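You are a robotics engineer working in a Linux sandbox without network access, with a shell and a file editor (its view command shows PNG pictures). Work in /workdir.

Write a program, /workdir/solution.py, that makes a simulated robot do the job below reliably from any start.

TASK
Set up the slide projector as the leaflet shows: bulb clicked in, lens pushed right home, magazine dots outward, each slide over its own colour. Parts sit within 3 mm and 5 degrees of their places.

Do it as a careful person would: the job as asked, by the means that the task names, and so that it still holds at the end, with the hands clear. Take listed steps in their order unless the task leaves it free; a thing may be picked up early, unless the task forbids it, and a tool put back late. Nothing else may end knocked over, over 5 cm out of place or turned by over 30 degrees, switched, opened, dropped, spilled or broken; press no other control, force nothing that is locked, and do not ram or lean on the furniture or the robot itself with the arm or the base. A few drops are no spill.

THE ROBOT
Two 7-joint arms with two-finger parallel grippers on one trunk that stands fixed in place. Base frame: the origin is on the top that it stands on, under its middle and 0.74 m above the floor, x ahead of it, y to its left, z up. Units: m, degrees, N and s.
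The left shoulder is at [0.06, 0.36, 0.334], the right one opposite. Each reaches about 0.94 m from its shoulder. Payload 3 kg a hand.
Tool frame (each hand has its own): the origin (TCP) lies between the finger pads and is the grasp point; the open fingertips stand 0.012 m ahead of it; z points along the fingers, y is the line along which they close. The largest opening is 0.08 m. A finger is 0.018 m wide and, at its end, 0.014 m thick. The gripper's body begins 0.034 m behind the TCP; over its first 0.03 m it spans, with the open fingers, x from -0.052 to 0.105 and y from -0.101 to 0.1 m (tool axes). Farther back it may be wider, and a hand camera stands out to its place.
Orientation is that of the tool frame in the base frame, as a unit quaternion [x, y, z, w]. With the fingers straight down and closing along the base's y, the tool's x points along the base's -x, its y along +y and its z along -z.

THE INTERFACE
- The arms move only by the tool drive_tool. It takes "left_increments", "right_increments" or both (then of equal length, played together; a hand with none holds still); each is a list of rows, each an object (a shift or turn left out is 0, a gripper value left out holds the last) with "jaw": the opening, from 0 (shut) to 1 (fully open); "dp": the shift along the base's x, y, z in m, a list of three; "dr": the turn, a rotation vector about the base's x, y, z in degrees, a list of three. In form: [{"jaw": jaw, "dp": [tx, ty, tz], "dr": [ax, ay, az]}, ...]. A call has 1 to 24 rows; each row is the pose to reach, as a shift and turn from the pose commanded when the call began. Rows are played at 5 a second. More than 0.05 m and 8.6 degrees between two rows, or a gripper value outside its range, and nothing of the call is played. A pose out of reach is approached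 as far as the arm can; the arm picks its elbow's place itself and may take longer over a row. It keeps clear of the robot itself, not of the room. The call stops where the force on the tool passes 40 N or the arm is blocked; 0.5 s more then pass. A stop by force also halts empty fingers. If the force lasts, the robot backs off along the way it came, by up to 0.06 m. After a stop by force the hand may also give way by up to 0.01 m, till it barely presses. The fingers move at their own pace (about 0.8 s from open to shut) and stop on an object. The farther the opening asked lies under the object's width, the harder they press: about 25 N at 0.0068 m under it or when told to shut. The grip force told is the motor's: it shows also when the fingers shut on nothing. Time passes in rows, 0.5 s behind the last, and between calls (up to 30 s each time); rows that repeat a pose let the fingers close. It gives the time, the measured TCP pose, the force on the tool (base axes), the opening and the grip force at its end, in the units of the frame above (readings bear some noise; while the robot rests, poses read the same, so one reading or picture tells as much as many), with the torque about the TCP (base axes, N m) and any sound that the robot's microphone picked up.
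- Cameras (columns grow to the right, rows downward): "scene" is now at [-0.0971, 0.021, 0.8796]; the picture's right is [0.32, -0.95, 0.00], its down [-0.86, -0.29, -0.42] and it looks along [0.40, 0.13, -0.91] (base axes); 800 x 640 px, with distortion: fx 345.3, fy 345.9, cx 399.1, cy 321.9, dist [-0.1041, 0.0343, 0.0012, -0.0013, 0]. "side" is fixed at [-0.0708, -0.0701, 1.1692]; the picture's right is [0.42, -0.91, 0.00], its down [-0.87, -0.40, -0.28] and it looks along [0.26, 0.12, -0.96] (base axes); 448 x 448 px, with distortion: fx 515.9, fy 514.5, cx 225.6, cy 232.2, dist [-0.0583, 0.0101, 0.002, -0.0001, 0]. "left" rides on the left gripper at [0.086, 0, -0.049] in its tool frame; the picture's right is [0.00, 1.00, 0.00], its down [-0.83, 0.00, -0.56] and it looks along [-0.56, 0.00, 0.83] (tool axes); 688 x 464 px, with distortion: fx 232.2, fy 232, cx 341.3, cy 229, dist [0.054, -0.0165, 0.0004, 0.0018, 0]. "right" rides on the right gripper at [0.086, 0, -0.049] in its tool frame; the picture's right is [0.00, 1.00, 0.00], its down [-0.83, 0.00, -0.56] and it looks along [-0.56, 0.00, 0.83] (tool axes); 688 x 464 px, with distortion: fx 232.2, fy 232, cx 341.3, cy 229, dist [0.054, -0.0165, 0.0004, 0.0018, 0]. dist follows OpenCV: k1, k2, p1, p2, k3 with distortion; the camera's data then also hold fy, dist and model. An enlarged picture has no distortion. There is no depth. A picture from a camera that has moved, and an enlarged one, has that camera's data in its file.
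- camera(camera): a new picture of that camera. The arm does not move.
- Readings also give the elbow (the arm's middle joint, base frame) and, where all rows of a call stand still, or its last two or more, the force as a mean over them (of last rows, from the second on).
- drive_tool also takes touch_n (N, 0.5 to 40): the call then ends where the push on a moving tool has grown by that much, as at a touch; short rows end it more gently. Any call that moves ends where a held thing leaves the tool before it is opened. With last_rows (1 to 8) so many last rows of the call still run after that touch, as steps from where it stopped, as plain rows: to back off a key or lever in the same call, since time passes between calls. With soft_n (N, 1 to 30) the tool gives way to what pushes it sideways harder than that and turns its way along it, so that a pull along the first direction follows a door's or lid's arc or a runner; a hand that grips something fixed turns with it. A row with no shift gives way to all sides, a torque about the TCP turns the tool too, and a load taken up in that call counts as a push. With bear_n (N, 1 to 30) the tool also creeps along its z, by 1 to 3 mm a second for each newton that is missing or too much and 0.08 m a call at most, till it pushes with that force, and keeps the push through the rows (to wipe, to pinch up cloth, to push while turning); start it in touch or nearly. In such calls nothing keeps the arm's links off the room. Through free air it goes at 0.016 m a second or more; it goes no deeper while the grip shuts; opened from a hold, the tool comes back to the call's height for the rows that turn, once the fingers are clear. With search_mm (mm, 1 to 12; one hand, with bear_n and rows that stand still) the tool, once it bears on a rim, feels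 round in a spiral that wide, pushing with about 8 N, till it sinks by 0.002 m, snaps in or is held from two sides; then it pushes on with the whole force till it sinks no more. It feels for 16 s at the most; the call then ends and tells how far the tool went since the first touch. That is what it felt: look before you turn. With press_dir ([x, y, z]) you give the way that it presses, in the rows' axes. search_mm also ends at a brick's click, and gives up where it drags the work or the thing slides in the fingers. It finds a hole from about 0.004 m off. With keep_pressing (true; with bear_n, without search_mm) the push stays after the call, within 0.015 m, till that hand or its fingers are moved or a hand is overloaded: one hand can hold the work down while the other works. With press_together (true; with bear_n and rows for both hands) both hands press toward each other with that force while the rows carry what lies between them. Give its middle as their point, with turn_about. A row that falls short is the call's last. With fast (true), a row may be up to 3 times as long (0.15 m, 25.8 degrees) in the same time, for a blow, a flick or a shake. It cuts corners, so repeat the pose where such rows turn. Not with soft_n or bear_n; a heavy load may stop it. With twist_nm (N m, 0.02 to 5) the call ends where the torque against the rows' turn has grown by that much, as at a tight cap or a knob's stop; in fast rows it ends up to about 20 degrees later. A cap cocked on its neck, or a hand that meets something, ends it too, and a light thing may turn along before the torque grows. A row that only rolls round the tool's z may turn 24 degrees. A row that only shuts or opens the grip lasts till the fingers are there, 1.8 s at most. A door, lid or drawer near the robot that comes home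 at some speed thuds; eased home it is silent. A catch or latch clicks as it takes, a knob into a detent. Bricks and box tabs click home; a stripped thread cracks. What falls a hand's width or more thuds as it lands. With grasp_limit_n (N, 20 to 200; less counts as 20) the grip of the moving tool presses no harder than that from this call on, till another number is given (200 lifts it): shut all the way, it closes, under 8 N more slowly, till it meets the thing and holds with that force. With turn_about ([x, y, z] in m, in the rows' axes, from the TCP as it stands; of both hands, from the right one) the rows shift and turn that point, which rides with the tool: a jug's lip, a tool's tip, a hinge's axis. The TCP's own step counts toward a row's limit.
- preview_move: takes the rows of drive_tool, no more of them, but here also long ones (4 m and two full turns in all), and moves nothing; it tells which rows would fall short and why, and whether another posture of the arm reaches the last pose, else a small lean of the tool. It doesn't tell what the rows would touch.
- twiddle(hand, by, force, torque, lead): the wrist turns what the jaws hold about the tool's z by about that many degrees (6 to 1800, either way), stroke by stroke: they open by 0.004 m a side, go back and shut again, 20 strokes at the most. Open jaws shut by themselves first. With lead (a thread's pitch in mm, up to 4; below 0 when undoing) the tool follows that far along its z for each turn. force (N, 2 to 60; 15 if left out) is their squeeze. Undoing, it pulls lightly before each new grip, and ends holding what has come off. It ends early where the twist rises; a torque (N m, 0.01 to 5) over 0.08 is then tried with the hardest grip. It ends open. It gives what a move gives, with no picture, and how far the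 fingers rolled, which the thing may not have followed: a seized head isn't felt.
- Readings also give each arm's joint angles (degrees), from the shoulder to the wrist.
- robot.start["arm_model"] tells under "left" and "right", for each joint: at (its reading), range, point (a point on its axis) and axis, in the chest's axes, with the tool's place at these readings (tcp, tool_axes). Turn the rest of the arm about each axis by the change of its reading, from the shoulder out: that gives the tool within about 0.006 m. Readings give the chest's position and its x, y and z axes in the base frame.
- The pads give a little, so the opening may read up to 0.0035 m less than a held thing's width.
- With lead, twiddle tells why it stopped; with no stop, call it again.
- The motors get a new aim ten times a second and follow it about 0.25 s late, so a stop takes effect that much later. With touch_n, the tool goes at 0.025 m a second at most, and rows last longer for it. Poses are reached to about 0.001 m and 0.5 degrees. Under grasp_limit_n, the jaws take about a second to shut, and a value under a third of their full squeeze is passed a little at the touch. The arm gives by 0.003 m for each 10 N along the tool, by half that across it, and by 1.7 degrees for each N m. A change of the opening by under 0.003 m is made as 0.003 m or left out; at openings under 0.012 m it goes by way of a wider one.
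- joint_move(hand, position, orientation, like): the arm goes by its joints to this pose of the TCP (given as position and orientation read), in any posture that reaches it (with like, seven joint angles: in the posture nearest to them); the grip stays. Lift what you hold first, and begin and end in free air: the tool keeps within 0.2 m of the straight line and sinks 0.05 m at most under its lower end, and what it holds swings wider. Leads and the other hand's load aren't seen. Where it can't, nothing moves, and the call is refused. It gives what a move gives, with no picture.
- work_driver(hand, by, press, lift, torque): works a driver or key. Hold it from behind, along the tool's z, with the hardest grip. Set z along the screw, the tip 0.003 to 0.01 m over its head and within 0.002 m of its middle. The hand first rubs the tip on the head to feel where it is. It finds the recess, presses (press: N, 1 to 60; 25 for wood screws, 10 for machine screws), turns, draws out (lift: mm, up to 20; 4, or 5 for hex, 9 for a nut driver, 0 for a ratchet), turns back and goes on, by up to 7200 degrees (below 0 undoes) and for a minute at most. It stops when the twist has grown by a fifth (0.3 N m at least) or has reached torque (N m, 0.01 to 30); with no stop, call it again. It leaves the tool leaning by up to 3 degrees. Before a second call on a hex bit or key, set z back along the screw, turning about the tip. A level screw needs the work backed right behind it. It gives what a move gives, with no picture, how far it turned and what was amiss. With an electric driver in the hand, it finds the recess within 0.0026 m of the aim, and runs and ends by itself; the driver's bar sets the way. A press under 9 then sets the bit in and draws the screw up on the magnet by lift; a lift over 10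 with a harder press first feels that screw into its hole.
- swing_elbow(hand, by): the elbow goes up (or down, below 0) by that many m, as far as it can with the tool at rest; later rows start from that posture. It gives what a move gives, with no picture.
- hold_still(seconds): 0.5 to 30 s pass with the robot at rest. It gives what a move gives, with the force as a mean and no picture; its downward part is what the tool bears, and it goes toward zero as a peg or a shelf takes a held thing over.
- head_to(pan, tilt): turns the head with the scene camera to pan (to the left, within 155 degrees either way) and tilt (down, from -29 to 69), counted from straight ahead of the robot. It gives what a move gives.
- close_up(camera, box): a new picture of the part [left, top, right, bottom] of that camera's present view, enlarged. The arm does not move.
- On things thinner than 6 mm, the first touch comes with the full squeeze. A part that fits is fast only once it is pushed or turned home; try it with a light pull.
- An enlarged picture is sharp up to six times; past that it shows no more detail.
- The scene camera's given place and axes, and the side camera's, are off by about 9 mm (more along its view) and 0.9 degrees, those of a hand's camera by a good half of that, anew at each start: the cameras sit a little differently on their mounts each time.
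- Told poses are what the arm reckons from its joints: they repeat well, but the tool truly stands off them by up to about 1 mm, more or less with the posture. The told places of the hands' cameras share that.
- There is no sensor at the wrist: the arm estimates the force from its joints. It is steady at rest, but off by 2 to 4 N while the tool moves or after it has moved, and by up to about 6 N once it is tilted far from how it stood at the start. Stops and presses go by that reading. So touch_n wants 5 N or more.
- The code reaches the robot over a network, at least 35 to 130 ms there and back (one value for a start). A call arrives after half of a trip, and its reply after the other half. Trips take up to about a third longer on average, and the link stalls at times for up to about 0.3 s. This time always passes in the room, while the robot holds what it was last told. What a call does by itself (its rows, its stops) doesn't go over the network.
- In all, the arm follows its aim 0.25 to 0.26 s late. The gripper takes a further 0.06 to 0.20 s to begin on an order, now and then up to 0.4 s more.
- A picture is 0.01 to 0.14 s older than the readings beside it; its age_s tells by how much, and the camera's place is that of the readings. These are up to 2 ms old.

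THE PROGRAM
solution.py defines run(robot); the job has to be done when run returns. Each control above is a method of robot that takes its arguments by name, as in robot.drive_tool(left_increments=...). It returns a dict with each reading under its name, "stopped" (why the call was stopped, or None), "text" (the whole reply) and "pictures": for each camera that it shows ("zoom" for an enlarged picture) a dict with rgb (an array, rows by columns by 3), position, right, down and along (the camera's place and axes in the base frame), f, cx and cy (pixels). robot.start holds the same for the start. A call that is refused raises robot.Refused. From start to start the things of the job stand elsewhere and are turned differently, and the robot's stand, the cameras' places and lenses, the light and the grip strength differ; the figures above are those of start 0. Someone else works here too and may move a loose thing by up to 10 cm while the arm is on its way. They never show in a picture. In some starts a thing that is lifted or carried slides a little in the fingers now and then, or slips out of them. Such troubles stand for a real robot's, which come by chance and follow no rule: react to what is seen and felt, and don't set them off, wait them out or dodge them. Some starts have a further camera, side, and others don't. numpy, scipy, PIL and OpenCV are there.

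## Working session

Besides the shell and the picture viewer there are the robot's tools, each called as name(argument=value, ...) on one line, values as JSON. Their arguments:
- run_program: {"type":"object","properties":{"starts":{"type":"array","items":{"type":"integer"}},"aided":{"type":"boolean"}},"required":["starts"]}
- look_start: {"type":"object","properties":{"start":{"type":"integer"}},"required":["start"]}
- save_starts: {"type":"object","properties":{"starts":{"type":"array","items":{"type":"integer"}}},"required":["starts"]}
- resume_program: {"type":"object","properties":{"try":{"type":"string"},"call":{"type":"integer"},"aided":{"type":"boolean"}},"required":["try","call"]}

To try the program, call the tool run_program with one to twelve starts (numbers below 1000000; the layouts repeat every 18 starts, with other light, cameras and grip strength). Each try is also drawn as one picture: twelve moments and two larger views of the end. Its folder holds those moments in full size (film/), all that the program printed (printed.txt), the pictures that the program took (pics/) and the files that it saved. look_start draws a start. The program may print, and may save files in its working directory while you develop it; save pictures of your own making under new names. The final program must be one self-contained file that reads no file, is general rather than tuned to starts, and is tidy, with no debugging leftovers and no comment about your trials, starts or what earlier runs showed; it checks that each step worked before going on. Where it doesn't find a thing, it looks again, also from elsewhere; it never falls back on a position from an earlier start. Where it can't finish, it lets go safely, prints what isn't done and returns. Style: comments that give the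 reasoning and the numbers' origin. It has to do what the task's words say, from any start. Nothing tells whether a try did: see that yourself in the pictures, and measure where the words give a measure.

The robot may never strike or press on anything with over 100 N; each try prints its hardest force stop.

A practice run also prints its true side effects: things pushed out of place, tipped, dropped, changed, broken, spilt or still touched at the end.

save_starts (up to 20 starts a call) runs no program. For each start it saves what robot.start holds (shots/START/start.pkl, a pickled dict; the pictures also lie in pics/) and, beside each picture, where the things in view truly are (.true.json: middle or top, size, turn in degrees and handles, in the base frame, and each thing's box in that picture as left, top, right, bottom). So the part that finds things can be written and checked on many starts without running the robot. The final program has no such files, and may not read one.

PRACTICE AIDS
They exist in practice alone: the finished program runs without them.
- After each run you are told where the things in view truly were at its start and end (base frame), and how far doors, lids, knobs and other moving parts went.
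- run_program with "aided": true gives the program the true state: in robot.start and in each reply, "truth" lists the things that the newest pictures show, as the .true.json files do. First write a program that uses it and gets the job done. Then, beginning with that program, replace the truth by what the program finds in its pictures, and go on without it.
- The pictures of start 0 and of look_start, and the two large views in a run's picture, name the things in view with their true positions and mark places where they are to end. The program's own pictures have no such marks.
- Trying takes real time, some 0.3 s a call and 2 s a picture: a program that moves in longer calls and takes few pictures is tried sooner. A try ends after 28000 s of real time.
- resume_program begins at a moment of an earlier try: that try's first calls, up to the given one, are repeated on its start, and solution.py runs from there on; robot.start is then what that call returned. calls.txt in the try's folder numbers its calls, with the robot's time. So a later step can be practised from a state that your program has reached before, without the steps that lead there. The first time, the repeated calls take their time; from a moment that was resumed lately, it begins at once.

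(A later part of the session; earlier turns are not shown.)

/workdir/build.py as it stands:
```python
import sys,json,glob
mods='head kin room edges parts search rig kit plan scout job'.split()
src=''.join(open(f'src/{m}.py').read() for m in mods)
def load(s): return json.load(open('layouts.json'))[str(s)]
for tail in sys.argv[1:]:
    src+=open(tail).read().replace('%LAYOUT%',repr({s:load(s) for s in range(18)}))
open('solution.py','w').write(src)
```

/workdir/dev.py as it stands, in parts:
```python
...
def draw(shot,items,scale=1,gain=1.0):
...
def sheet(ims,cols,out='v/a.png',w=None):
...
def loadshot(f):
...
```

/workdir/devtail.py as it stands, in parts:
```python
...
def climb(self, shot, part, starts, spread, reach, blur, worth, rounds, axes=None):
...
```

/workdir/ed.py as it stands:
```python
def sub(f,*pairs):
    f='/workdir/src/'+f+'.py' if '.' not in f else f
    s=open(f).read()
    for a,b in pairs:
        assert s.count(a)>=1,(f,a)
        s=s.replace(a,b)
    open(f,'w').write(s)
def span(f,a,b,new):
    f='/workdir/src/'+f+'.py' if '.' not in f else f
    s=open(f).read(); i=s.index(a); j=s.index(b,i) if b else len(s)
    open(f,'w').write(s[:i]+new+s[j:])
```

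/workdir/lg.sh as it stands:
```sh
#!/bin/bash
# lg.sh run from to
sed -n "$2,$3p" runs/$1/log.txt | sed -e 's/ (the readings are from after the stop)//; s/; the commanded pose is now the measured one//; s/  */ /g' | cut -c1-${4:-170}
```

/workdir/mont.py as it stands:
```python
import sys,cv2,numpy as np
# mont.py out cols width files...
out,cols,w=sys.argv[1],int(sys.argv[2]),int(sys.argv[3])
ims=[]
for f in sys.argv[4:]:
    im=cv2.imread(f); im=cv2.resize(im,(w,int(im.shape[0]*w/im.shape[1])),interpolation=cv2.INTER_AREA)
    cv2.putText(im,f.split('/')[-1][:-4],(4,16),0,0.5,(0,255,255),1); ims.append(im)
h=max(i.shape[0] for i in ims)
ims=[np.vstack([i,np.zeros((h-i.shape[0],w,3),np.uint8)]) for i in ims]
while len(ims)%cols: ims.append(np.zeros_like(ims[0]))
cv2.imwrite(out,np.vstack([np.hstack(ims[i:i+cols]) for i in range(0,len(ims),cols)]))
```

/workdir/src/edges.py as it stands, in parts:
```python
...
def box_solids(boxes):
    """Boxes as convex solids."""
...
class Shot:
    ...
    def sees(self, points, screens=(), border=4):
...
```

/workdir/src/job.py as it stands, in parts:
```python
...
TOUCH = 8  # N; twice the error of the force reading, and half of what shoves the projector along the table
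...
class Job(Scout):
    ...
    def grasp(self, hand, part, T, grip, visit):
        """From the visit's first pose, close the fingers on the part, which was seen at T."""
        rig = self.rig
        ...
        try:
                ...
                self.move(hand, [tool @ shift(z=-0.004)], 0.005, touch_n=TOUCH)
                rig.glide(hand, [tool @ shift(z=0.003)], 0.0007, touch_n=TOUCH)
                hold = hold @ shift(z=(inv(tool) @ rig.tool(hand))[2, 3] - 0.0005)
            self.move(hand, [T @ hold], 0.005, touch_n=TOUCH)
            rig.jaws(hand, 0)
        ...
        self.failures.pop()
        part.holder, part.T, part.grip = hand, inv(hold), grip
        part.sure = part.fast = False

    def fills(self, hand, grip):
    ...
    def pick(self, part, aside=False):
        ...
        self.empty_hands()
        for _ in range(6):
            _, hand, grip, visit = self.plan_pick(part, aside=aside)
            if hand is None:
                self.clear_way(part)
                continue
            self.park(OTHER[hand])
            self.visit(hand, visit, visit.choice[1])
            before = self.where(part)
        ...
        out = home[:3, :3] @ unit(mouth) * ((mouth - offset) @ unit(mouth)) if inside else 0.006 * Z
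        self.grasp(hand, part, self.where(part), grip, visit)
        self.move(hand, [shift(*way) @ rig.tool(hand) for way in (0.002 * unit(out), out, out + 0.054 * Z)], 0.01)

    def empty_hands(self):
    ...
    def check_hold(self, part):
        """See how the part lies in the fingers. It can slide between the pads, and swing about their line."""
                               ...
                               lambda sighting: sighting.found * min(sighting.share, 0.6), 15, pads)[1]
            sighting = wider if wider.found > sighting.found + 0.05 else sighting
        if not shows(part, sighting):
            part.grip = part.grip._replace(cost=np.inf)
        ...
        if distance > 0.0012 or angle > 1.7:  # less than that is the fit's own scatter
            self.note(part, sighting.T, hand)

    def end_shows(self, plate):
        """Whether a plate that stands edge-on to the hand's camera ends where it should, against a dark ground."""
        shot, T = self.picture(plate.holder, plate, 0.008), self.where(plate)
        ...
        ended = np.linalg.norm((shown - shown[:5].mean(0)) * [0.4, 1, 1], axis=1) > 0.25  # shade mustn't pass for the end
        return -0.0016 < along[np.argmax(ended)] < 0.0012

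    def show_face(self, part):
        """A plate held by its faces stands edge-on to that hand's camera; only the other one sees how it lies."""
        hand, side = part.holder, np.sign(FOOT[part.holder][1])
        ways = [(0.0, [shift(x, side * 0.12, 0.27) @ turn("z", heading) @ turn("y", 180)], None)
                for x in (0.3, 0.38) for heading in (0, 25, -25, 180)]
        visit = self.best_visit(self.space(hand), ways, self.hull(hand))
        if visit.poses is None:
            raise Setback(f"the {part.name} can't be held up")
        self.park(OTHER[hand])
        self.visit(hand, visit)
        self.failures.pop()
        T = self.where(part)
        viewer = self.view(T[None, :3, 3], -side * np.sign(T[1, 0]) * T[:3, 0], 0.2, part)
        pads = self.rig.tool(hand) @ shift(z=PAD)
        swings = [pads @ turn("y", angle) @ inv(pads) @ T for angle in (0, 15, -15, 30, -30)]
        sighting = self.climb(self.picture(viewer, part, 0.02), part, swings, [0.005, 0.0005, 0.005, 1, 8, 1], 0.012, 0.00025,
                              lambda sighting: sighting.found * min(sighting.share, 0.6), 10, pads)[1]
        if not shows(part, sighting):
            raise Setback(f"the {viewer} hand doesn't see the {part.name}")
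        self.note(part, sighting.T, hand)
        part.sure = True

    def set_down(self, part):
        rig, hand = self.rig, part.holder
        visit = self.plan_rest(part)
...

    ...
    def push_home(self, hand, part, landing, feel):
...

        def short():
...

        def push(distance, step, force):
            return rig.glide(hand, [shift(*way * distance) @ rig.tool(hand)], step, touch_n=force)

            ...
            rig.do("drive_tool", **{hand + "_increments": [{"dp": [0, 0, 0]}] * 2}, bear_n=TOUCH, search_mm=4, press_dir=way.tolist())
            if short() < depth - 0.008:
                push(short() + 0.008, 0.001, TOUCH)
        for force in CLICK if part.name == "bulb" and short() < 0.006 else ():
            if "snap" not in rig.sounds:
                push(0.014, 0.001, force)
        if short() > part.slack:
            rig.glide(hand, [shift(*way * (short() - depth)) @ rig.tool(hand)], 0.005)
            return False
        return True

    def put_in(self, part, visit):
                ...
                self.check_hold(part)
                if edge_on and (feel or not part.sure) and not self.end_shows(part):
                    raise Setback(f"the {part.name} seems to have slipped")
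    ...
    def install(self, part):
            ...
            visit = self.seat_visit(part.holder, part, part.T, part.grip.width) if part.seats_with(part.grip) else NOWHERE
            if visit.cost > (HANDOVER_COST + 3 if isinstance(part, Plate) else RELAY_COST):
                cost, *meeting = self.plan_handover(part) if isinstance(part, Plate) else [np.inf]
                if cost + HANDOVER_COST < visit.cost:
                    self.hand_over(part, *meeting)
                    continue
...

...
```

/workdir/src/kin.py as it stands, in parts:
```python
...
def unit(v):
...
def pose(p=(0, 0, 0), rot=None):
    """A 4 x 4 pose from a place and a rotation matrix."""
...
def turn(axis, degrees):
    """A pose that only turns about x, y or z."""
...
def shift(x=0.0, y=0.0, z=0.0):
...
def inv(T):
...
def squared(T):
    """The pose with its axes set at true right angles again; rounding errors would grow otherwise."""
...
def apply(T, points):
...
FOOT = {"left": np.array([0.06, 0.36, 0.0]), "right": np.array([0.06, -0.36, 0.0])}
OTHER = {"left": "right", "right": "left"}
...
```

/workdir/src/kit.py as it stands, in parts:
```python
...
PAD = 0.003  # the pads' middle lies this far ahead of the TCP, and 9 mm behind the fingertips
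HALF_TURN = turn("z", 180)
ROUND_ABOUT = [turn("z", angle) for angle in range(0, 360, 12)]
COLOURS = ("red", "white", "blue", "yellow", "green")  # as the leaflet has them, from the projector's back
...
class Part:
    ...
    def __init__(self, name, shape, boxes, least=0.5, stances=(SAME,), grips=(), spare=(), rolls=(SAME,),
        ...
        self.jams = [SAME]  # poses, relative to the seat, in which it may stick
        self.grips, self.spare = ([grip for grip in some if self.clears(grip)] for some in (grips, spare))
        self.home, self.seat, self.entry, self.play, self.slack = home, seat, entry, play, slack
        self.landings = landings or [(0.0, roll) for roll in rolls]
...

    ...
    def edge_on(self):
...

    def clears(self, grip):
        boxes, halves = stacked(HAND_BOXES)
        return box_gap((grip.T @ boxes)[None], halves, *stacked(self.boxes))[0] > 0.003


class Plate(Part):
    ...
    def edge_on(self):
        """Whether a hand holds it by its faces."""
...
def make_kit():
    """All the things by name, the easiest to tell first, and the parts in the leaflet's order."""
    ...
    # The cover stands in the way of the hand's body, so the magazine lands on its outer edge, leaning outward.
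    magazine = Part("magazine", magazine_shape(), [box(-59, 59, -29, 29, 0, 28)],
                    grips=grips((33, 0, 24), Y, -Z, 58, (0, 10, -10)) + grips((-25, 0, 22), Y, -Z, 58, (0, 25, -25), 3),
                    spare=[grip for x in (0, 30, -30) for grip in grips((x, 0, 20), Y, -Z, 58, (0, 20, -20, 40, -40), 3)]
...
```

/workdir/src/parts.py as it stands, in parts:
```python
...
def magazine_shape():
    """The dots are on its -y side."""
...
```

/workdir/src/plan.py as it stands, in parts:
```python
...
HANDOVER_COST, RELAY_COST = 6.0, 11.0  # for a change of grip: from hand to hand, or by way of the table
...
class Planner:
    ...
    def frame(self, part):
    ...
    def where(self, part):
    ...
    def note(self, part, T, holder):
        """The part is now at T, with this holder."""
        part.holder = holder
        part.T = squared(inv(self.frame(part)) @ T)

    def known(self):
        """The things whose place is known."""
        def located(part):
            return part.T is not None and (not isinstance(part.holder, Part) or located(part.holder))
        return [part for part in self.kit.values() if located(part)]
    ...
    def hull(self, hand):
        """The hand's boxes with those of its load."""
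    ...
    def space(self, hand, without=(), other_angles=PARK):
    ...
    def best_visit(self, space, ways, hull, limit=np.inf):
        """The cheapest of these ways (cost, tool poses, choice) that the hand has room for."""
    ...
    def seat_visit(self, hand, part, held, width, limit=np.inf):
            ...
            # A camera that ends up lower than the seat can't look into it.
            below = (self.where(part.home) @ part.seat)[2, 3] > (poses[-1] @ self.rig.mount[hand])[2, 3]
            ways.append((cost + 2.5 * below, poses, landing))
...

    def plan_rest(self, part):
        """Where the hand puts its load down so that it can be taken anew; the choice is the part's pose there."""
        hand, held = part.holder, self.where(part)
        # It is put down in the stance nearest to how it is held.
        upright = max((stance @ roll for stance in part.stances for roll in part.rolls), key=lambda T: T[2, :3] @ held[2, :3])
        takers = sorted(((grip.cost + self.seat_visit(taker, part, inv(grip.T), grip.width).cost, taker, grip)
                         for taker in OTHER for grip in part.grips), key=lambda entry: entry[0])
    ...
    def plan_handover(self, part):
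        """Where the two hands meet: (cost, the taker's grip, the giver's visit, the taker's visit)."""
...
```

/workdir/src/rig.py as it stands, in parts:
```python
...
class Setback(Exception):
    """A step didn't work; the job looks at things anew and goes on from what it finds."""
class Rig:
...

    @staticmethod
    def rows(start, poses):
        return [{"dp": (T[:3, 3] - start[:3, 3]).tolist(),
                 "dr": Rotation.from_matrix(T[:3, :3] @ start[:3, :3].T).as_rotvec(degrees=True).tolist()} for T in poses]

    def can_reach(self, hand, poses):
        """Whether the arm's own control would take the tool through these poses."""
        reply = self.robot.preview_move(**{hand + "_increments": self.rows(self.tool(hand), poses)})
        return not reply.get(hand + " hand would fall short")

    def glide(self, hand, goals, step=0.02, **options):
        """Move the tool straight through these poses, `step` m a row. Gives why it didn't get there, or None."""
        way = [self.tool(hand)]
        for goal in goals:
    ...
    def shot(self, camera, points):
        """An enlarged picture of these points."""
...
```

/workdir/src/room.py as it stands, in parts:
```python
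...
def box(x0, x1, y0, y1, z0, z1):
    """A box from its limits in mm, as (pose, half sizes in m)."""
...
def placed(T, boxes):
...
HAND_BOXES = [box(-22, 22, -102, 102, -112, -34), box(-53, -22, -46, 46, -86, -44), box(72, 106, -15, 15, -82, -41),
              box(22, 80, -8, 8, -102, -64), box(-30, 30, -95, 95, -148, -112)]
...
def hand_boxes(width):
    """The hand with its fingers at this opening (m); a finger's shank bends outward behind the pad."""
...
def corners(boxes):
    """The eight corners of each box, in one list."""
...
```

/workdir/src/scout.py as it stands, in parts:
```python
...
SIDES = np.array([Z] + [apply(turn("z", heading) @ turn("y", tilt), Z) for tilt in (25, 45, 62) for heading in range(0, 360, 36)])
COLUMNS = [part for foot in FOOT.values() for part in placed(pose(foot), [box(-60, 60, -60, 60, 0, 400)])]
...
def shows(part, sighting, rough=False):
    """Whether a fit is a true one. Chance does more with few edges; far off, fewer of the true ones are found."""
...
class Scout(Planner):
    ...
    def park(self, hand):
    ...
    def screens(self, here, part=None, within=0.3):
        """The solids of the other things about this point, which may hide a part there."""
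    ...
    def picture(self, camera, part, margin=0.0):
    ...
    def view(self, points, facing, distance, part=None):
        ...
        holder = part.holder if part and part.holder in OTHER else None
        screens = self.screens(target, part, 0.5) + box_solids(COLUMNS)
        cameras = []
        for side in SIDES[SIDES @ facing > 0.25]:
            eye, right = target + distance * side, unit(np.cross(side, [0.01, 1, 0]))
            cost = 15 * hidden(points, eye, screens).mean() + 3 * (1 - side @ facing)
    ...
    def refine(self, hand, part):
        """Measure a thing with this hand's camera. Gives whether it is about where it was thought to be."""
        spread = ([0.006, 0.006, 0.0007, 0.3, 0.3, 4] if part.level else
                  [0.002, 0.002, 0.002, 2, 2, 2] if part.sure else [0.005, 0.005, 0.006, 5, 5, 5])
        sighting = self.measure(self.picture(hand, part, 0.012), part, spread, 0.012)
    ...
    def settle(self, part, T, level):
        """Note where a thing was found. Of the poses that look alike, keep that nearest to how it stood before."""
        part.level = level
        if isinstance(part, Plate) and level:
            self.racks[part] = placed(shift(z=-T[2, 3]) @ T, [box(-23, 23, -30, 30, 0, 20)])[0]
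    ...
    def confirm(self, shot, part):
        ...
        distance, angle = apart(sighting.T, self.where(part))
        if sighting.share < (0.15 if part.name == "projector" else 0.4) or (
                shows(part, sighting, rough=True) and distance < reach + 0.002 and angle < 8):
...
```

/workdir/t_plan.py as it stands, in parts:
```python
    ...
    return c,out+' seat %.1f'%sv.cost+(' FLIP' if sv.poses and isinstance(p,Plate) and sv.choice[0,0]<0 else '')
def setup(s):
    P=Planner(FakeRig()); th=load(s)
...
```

```bash
cd /workdir; ./lg.sh 028_start0 10 32 170; echo; ./lg.sh 028_start6 8 27 170; d=runs/028_start0; e=runs/028_start6; ls $d/f01[0-6]*.jpg $e/f00[7-9]*.jpg $e/f01[0-3]*.jpg | tr '\n' ' '; python3 mont.py v/a.png 4 480 $d/f011*.jpg $d/f012*.jpg $d/f014*.jpg $d/f015*.jpg $e/f008*.jpg $e/f010*.jpg $e/f011*.jpg $e/f012*.jpg
```

```text
== install bulb t 40 real 64
 inspect projector t 40 real 64
 f002_projector refine found 0.49 share 1.00 moved [ 1.1 -0.9 0.7] [-0.1 0. -0. ] vs truth [0.5 0.2 0.4]
 plan_pick -> bulb 14.8 left grip w57 c3.0 visit 0.8 [-26. 25. -21. 131. 25. 74. 3.]
 f003_bulb refine found 0.68 share 1.00 moved [2. 2. 0.6] [0. 0. 2.5] vs truth [ 0.9 -0.1 0.5]
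 grasp -> width 56.4
 f004_bulb check_hold found 0.78 share 0.94 moved [ 1.4 -0.2 0.4] [-0.1 0.5 0.1] vs truth [ 0.3 -0.2 0.9]
 set_down bulb t 62 real 77
 > drive_tool 72.5 stopped in row 8 (left hand): TOUCH
 f005_bulb refine found 0.69 share 1.00 moved [-4.5 -6. 1.4] [ 0. 0.1 -0.3] vs truth [ 0.5 -0. 1.4]
 plan_pick -> bulb 10.1 left grip w28 c1.4 visit 2.5 [ 41. 47. -63. 129. 29. 45. 100.]
 f006_bulb refine found 0.72 share 1.00 moved [ 0.1 -0.7 -1. ] [0.2 0.2 0.2] vs truth [ 0.7 -0.7 0.4]
 grasp -> width 26.9
 f007_bulb check_hold found 0.56 share 1.00 moved [-0.2 -0. -0.2] [-0. 0.2 -0. ] vs truth [ 0.4 -0.6 0.5]
 put_in bulb visit 6.2 [ 66. 4. 18. 157. -17. 83. -4.] t 96 real 99
 > REFUSED joint_move joint_move was refused: it found no way there; nothing moved
 f008_bulb check_hold found 0.49 share 1.00 moved [-0.4 -0. -0.3] [ 0. 0.2 -0. ] vs truth [-0.2 -0.1 0.6]
 f009_bulb climb15 w0.402 found 0.67 share 0.98 moved [ 0.1 -0.2 6.3] [-0.3 22. -0.5] vs truth [ 1.4 7.6 -0.6]
 f010_projector check_home found 0.59 share 0.45 moved [-0.4 -0.4 -0.1] [ 0. -0. 0.] vs truth [ 0.1 -0.2 0.3]
 f011_bulb check_hold found 0.70 share 1.00 moved [ 0.5 0. -0.3] [0. 0.1 0.1] vs truth [ 2.2 6.5 -4. ]
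 f012_projector check_home found 0.55 share 0.47 moved [ 0.4 0.2 -0.2] [ 0. -0. 0.1] vs truth [0.5 0. 0.2]
 > drive_tool 122.0 stopped in row 7 (left hand): TOUCH
 push_home -> False off [-0.6 0.3 16. ] force [0.7, -0.6, 0.3]

 inspect projector t 12 real 45
 f001_projector refine found 0.74 share 1.00 moved [ 0.1 -0.6 -0.4] [-0. 0. -0.1] vs truth [ 0.1 -0.6 -0. ]
 plan_pick -> bulb 5.33 right grip w28 c1.4 visit 2.6 [ 22. 36. 45. 138. -62. 3. 2.]
 f002_bulb refine found 0.75 share 1.00 moved [ 0.4 -1.1 0.2] [ 0.1 0. -1.7] vs truth [ 0.6 -0.8 0.1]
 grasp -> width 27.0
 f003_bulb check_hold found 0.50 share 1.00 moved [-0.6 0. -0.5] [0. 0.3 0. ] vs truth [-0.4 0.4 -1. ]
 f004_bulb climb15 w0.385 found 0.64 share 0.95 moved [-5.5 0.2 -1. ] [ 0.7 -8.1 -0.8] vs truth [-2.5 4.3 2.3]
 put_in bulb visit 2.7 [ 35. 36. 9. 107. -10. 111. -1.] t 50 real 66
 f005_bulb check_hold found 0.53 share 0.95 moved [ 0. -0. -0.1] [ 0. 0.1 -0. ] vs truth [ 1.4 1.5 -4.3]
 f006_bulb climb15 w0.405 found 0.68 share 1.00 moved [5.2 0.1 2.8] [-1.5 27.9 1.4] vs truth [-4.3 -5.5 0.7]
 f007_projector check_home found 0.61 share 0.78 moved [0.1 0.7 0.4] [ 0.1 -0. 0.2] vs truth [0.2 0. 0.4]
 f008_bulb check_hold found 0.77 share 1.00 moved [ 0.5 0. -0.4] [-0. 0. 0.] vs truth [-3.8 -4.9 -2.6]
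 f009_projector check_home found 0.62 share 0.68 moved [-0.4 -0.1 -0.3] [ 0. -0. -0.1] vs truth [-0.2 -0. 0.1]
 > drive_tool 72.0 stopped in row 6 (right hand): TOUCH
 push_home -> False off [ 0.1 -0.5 15.7] force [-0.1, 1.5, -1.8]
 f010_bulb check_hold found 0.75 share 1.00 moved [ 0.5 0. -0.3] [-0. 0. -0.] vs truth [-3.6 -5.1 -2.6]
 f011_projector check_home found 0.62 share 0.68 moved [ 0.2 0.1 -0. ] [-0. 0. -0.] vs truth [-0.1 0.1 0. ]
 > drive_tool 76.8 stopped in row 6 (right hand): TOUCH
 > drive_tool 88.1 the right tool went since the first touch: [0.0016, 0.0069, -0.0086]
 > drive_tool 88.1 stopped in row 2 (right hand): it sank and bears again, or is held from two sides
runs/028_start0/f010_projector.jpg runs/028_start0/f011_bulb.jpg runs/028_start0/f012_projector.jpg runs/028_start0/f013_bulb.jpg runs/028_start0/f014_projector.jpg runs/028_start0/f015_projector.jpg runs/028_start0/f016_bulb.jpg runs/028_start6/f007_projector.jpg runs/028_start6/f008_bulb.jpg runs/028_start6/f009_projector.jpg runs/028_start6/f010_bulb.jpg runs/028_start6/f011_projector.jpg runs/028_start6/f012_projector.jpg runs/028_start6/f013_bulb.jpg 
```

View /workdir/v/a.png

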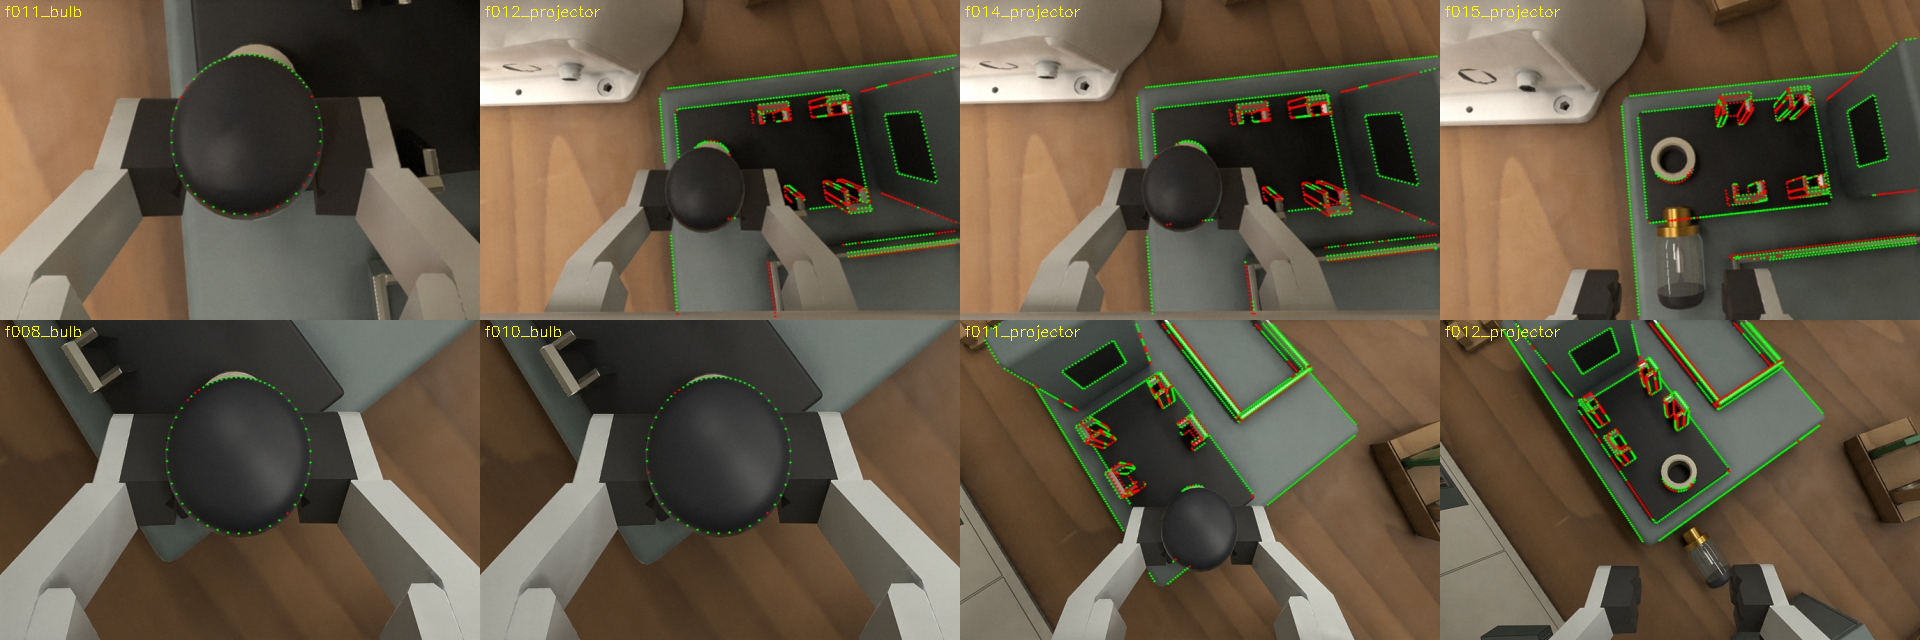

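```bash
cd /workdir; grep -n "def bulb_shape" -A22 src/parts.py; cat > t43.py <<'E'
from dv import *
K,_=make_kit(); ims=[]
for f in sys.argv[1:]:
    f=glob.glob('runs/%s*.pkl'%f)[0]
    s,d=loadshot(f); p=K[d['part']]
    im=draw(s,[(p.shape,d['T0'])],gain=1.6); cv2.putText(im,f[5:],(5,20),0,.6,(0,255,255),1); ims.append(im)
sheet(ims,3)
E
OMP_NUM_THREADS=1 python3 t43.py 028_start0/f007 028_start0/f008 028_start6/f003 027_start2/f011 028_start0/f036 027_start2/f005
```

```text
84:def bulb_shape():
85-    """Along z: base, flange, glass, cap."""
86-    s = Shape(1.0)
87-    s.drum(O, "z", 7.8, -27.6, -17.6, rims=(True, False))
88-    s.ring(O, "z", 6.9, -28.5, (0, -1), (1, -1))
89-    s.drum(O, "z", 12.2, -17.6, -12.6)
90-    s.drum(O, "z", 13.9, -8, 20, rims=(False, False), tone=COOL)
91-    s.ring(O, "z", 13.9, 18.2, (1, 0), (1, 0))
92-    s.ring(O, "z", 7, 20, (1, 0), (0, 1), 6.8, tone=COOL)
93-    s.paint("brass", -3, 3, -3, 3, -25, -18)
94-    s.paint("black", -4, 4, -4, 4, 24, 24)
95-    s.paint("glass", -7, 7, -7, 7, -2, 10)
96-    return s
97-
98-
99-def lens_shape():
100-    """Along z: the tube, then the ribbed ring with the glass in its end."""
101-    s = Shape(1.5)
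102-    s.drum(O, "z", 18, -34.5, 4)
103-    s.ring(O, "z", 16.5, -36, (0, -1), (1, -1))
104-    s.drum(O, "z", 22.8, 4, 34.8)
105-    s.ring(O, "z", 17.8, 35.8, (0, 1), (0, 1))
106-    s.paint("black", -13, 13, -13, 13, 14, 28)
```

View /workdir/v/a.png

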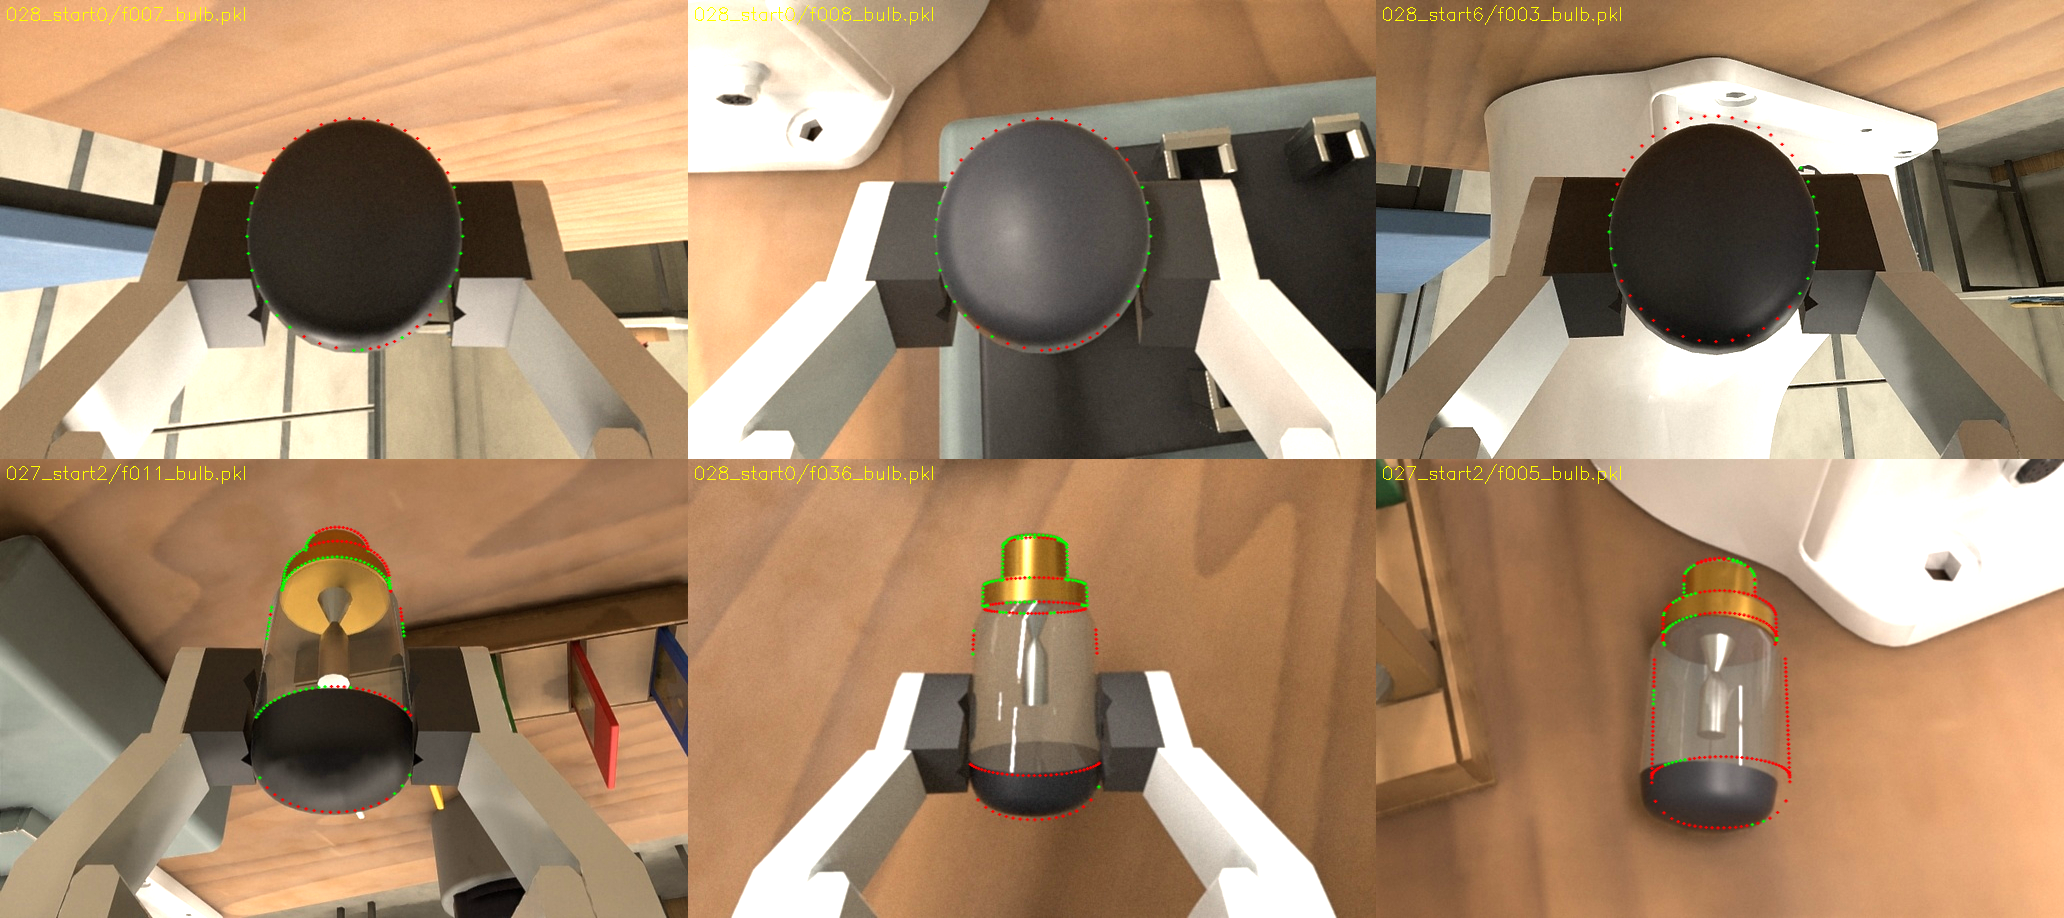

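```bash
cd /workdir; cat > e1.py <<'E'
from ed import *
sub('kit',
("""        self.grips, self.spare = ([grip for grip in some if self.clears(grip)] for some in (grips, spare))
""","""        self.grips, self.spare = ([grip._replace(cost=grip.cost + self.blindness(grip)) for grip in some if self.clears(grip)]
                                  for some in (grips, spare))
"""),
("""    def clears(self, grip):
""","""    def blindness(self, grip):
        \"\"\"What a grip costs in which the hand's camera sees a round part end-on, and so can't tell how it leans.\"\"\"
        off_axis = np.degrees(np.arccos(abs(unit(apply(grip.T, HAND_EYE))[2])))
        return 4 * max(1 - off_axis / 22, 0) * (len(self.rolls) > 1)

    def clears(self, grip):
"""),
("""HALF_TURN = turn("z", 180)
""","""HAND_EYE = np.array([0.086, 0, -0.049])  # where a hand's camera rides
HALF_TURN = turn("z", 180)
"""),
("""magazine_shape(), [box(-59, 59, -29, 29, 0, 28)],
""","""magazine_shape(), [box(-59, 59, -29, 29, 0, 28)], 0.4,
"""))
sub('plan',
("""        part.T = squared(inv(self.frame(part)) @ T)
""","""        part.T = squared(inv(self.frame(part)) @ T)
        if part.edge_on():
            # The pads keep a plate in their own plane.
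            across, down = np.sign(part.T[1, 0]) * Y, unit(part.T[:3, 2] * [1, 0, 1])
            part.T = pose(part.T[:3, 3] * [1, 0, 1], np.column_stack([across, np.cross(down, across), down]))
"""),
("""        hand, held = part.holder, self.where(part)
        # It is put down in the stance nearest to how it is held.
        upright = max((stance @ roll for stance in part.stances for roll in part.rolls), key=lambda T: T[2, :3] @ held[2, :3])
""","""        hand, upright = part.holder, self.resting(part)
"""),
("""    def plan_rest(self, part):
""","""    @staticmethod
    def resting(part):
        \"\"\"How a held part is best put down: with the hand above it and clear of the table, tilted only if need be.\"\"\"
        options = []
        for (k, stance), same, tilt in itertools.product(enumerate(part.stances), (*part.rolls, *part.alike), (0, 15, -15, 30, -30)):
            tool = stance @ same @ inv(part.T) @ turn("y", tilt)
            tool = shift(z=-corners(placed(tool @ part.T @ inv(same), part.boxes))[:, 2].min()) @ tool
            low = corners(placed(tool, hand_boxes(part.grip.width))).min(0)[2]
            options.append((tool[2, 2] + k / 2 + abs(tilt) / 10 + 10 * (low < 0.001), tool @ part.T))
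        return min(options, key=lambda option: option[0])[1]

    def plan_rest(self, part):
"""),
("""(poses[-1] @ self.rig.mount[hand])[2, 3]""","""apply(poses[-1], HAND_EYE)[2]"""))
sub('scout',
("""        screens = self.screens(target, part, 0.5) + box_solids(COLUMNS)
        cameras = []
        for side in SIDES[SIDES @ facing > 0.25]:
""","""        screens = self.screens(target, part, 0.5) + box_solids(COLUMNS + (placed(self.rig.tool(holder), HAND_BOXES) if holder else []))
        slant = np.abs(SIDES @ self.where(part)[:3, 0]) if isinstance(part, Plate) else 1  # edge-on, a plate shows too little
        cameras = []
        for side in SIDES[(SIDES @ facing > 0.25) & (slant > 0.35)]:
"""),
("""        spread = ([0.006, 0.006, 0.0007, 0.3, 0.3, 4] if part.level else
""","""        spread = ([0.001, 0.001, 0.001, 1.5, 1.5, 1.5] if part.holder and part.fast else
                  [0.006, 0.006, 0.0007, 0.3, 0.3, 4] if part.level else
"""),
("""        part.level = level
        if isinstance(part, Plate) and level:""","""        part.level = level and part.grip is None  # what has been dropped may only seem to stand as usual
        if isinstance(part, Plate) and part.level:"""),
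("""(0.15 if part.name == "projector" else 0.4)""","""(0.15 if part.name == "projector" else 0.55)"""))
sub('job',
("""                rig.glide(hand, [tool @ shift(z=0.003)], 0.0007, touch_n=TOUCH)
                hold = hold @ shift(z=(inv(tool) @ rig.tool(hand))[2, 3] - 0.0005)
""","""                if rig.glide(hand, [tool @ shift(z=0.008)], 0.0007, touch_n=TOUCH):
                    hold = hold @ shift(z=(inv(tool) @ rig.tool(hand))[2, 3] - 0.0005)
"""),
("""        part.holder, part.T, part.grip = hand, inv(hold), grip
        part.sure = part.fast = False
""","""        part.holder, part.T, part.grip, part.fast = hand, inv(hold), grip, False
"""),
("""        self.grasp(hand, part, self.where(part), grip, visit)
""","""        self.grasp(hand, part, self.where(part), grip, visit)
        part.sure = part.level  # an edge-on look tells enough only of a plate that stood level
"""),
("""            sighting = wider if wider.found > sighting.found + 0.05 else sighting
""","""            sighting = wider if wider.found > 1.5 * sighting.found else sighting  # among so many poses, chance does more
"""),
("""            self.note(part, sighting.T, hand)

    def end_shows""","""            self.note(part, sighting.T, hand)
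        part.sure = True

    def end_shows"""),
("""        return -0.0016 < along[np.argmax(ended)] < 0.0012
""","""        if not shot.sees(tip[None], self.screens(tip, plate))[0] or not (ended.any() or plate.level):
            return True
        # Its corner is rounded by 0.2 mm; what the other hand has measured may be off by a further millimetre.
        return abs(along[np.argmax(ended)] + 0.0002) < (0.0014 if plate.level else 0.0024)
"""),
("""        if edge_on and (feel or not part.sure) and not self.end_shows(part):""","""        if edge_on and not self.end_shows(part):"""),
("""        if short() > part.slack:
            rig.glide(hand, [shift(*way * (short() - depth)) @ rig.tool(hand)], 0.005)
            return False
        return True
""","""        if short() < part.slack and astray() < 0.005 and (part.name != "bulb" or "snap" in rig.sounds):
            return True
        rig.glide(hand, [shift(*way * (short() - depth)) @ rig.tool(hand)], 0.005)
        return False
"""),
("""        def push(distance, step, force):
""","""        def astray():
            return np.linalg.norm(np.cross(seated[:3, 3] - rig.tool(hand)[:3, 3], way))

        def push(distance, step, force):
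"""),
("""            if short() < depth - 0.008:
""","""            if short() < depth - 0.008 and astray() < 0.005:
"""),
("""if part.name == "bulb" and short() < 0.006 else ():""","""if part.name == "bulb" and short() < 0.006 and astray() < 0.005 else ():"""),
("""        for _ in range(6):
            if part.holder not in OTHER:
                self.pick(part)
            self.check_hold(part)
            if part.edge_on() and not (part.level or part.sure):
                self.show_face(part)
""","""        for changes in range(6):
            if part.holder not in OTHER:
                self.pick(part)
            self.check_hold(part)
            if not part.sure:
                self.show_face(part)
"""),
("""            if visit.cost > (HANDOVER_COST + 3 if isinstance(part, Plate) else RELAY_COST):
                cost, *meeting = self.plan_handover(part) if isinstance(part, Plate) else [np.inf]
                if cost + HANDOVER_COST < visit.cost:
""","""            bearable = visit.cost - 3 * changes  # each change of grip makes the next one less welcome
            if bearable > (HANDOVER_COST + 3 if isinstance(part, Plate) else RELAY_COST):
                cost, *meeting = self.plan_handover(part) if isinstance(part, Plate) else [np.inf]
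                if cost + HANDOVER_COST < bearable:
"""))
span('job',"    def show_face(self, part):","    def set_down(",'''    def show_face(self, part):
        """A plate held by its faces stands edge-on to that hand's camera; only the other one sees how it lies."""
        hand, side = part.holder, np.sign(FOOT[part.holder][1])
        # The fingers point toward the other arm or ahead, with a face of the plate turned up.
        ways = [(dip / 25, [shift(x, side * 0.05, 0.22) @ turn("z", -side * heading) @ turn("y", 90 + dip) @ turn("z", roll)], None)
                for x in (0.32, 0.42) for heading in (0, 45, 90) for dip in (10, 25, 40) for roll in (90, -90)]
        visit = self.best_visit(self.space(hand), ways, self.hull(hand))
        if visit.poses is None:
            raise Setback(f"the {part.name} can't be held up")
        self.park(OTHER[hand])
        self.visit(hand, visit)
        T = self.where(part)
        viewer = self.view(corners(placed(T, part.boxes)), np.sign(T[2, 0]) * T[:3, 0], 0.18, part)
        pads = self.rig.tool(hand) @ shift(z=PAD)
        swings = [pads @ turn("y", angle) @ inv(pads) @ T for angle in (0, 15, -15, 30, -30)]
        sighting = self.climb(self.picture(viewer, part, 0.02), part, swings, [0.005, 0.001, 0.005, 1, 8, 1], 0.012, 0.00025,
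                              lambda sighting: sighting.found * min(sighting.share, 0.8), 10, pads)[1]
        if sighting.share < 0.5 or not shows(part, sighting):
            raise Setback(f"the {viewer} hand doesn't see the {part.name}")
        self.failures.pop()
        self.note(part, sighting.T, hand)
        part.sure = True

''')
E
python3 e1.py; python3 build.py devtail.py; sed -i 's/^def setup(s):/def setup(s):/' t_plan.py; (OMP_NUM_THREADS=1 N=1 python3 t_plan.py 0 1 2 3 4 5 6 7 8 > o1.txt 2>&1 &) ; OMP_NUM_THREADS=1 N=1 python3 t_plan.py 9 10 11 12 13 14 15 16 17 > o2.txt 2>&1; sleep 5; cat o1.txt o2.txt | grep -v "^==" | cut -c1-200
```

```text
<string>:169: RuntimeWarning: invalid value encountered in scalar subtract
  bulb         left  g85s w57 pick 1.1 tot 15.1 (0.6s) => rest [ 0.25 -0.4 ] c 13.4 (1.4s) right g17 w28 pick 2.4 tot 8.8 (0.4s) seat 2.5
  bulb         right g86s w25 pick 2.7 tot 18.2 (1.2s) => rest [ 0.52 -0.46] c 9.5 (3.4s) right g6 w28 pick 1.2 tot 7.8 (0.5s) seat 2.8
  bulb         left  g17 w28 pick 3.4 tot 8.7 (0.3s) seat 1.8
  bulb         left  g86s w28 pick 2.3 tot 18.3 (3.4s) => rest [0.37 0.56] c 8.4 (3.3s) left  g14 w28 pick 0.8 tot 7.6 (1.1s) seat 4.7
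  bulb         left  g7 w28 pick 0.9 tot 14.1 (0.6s) => rest [0.34 0.56] c 11.7 (1.5s) left  g17 w28 pick 2.0 tot 9.2 (0.8s) seat 3.7
  bulb         left  g83s w57 pick 0.7 tot 14.7 (0.8s) => rest [0.37 0.5 ] c 10.7 (2.2s) left  g17 w28 pick 0.9 tot 6.4 (0.5s) seat 1.9
  bulb         right g6 w28 pick 3.1 tot 8.7 (0.7s) seat 1.8
  bulb         left  g17 w28 pick 2.7 tot 10.2 (0.3s) seat 3.9
  bulb         left  g17 w28 pick 2.7 tot 13.3 (0.6s) seat 7.1
<string>:169: RuntimeWarning: invalid value encountered in scalar subtract
  bulb         right g60s w25 pick 2.9 tot 16.9 (0.7s) => rest [ 0.49 -0.43] c 9.2 (3.5s) right g17 w28 pick 1.2 tot 6.3 (0.5s) seat 1.8
  bulb         left  g12 w28 pick 0.8 tot 7.1 (0.8s) seat 5.2
  bulb         left  g86s w28 pick 5.0 tot 20.6 (3.4s) => rest [ 0.43 -0.25] c 9.1 (3.1s) left  g6 w28 pick 1.4 tot 7.5 (1.0s) seat 2.2
  bulb         right g84s w57 pick 2.6 tot 16.6 (0.7s) => rest [ 0.55 -0.46] c 8.4 (3.9s) right g17 w28 pick 1.9 tot 6.8 (0.8s) seat 1.6
  bulb         right g86s w57 pick 5.5 tot 20.5 (1.3s) => rest [0.31 0.38] c 11.2 (2.4s) left  g17 w28 pick 1.9 tot 8.1 (0.6s) seat 2.2
  bulb         right g74s w25 pick 5.1 tot 21.4 (1.5s) => rest [ 0.55 -0.46] c 10.7 (3.8s) right g17 w28 pick 1.9 tot 6.8 (0.7s) seat 1.6
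  bulb         left  g86s w57 pick 4.1 tot 19.1 (1.2s) => rest [ 0.34 -0.31] c 7.3 (4.8s) right g17 w28 pick 0.9 tot 5.8 (0.7s) seat 1.6
  bulb         left  g82s w57 pick 3.6 tot 17.6 (0.6s) => rest [ 0.4  -0.28] c 7.7 (2.3s) right g17 w28 pick 1.0 tot 6.3 (0.6s) seat 2.0
  bulb         left  g17 w28 pick 10.6 tot 16.1 (0.8s) seat 1.6
```

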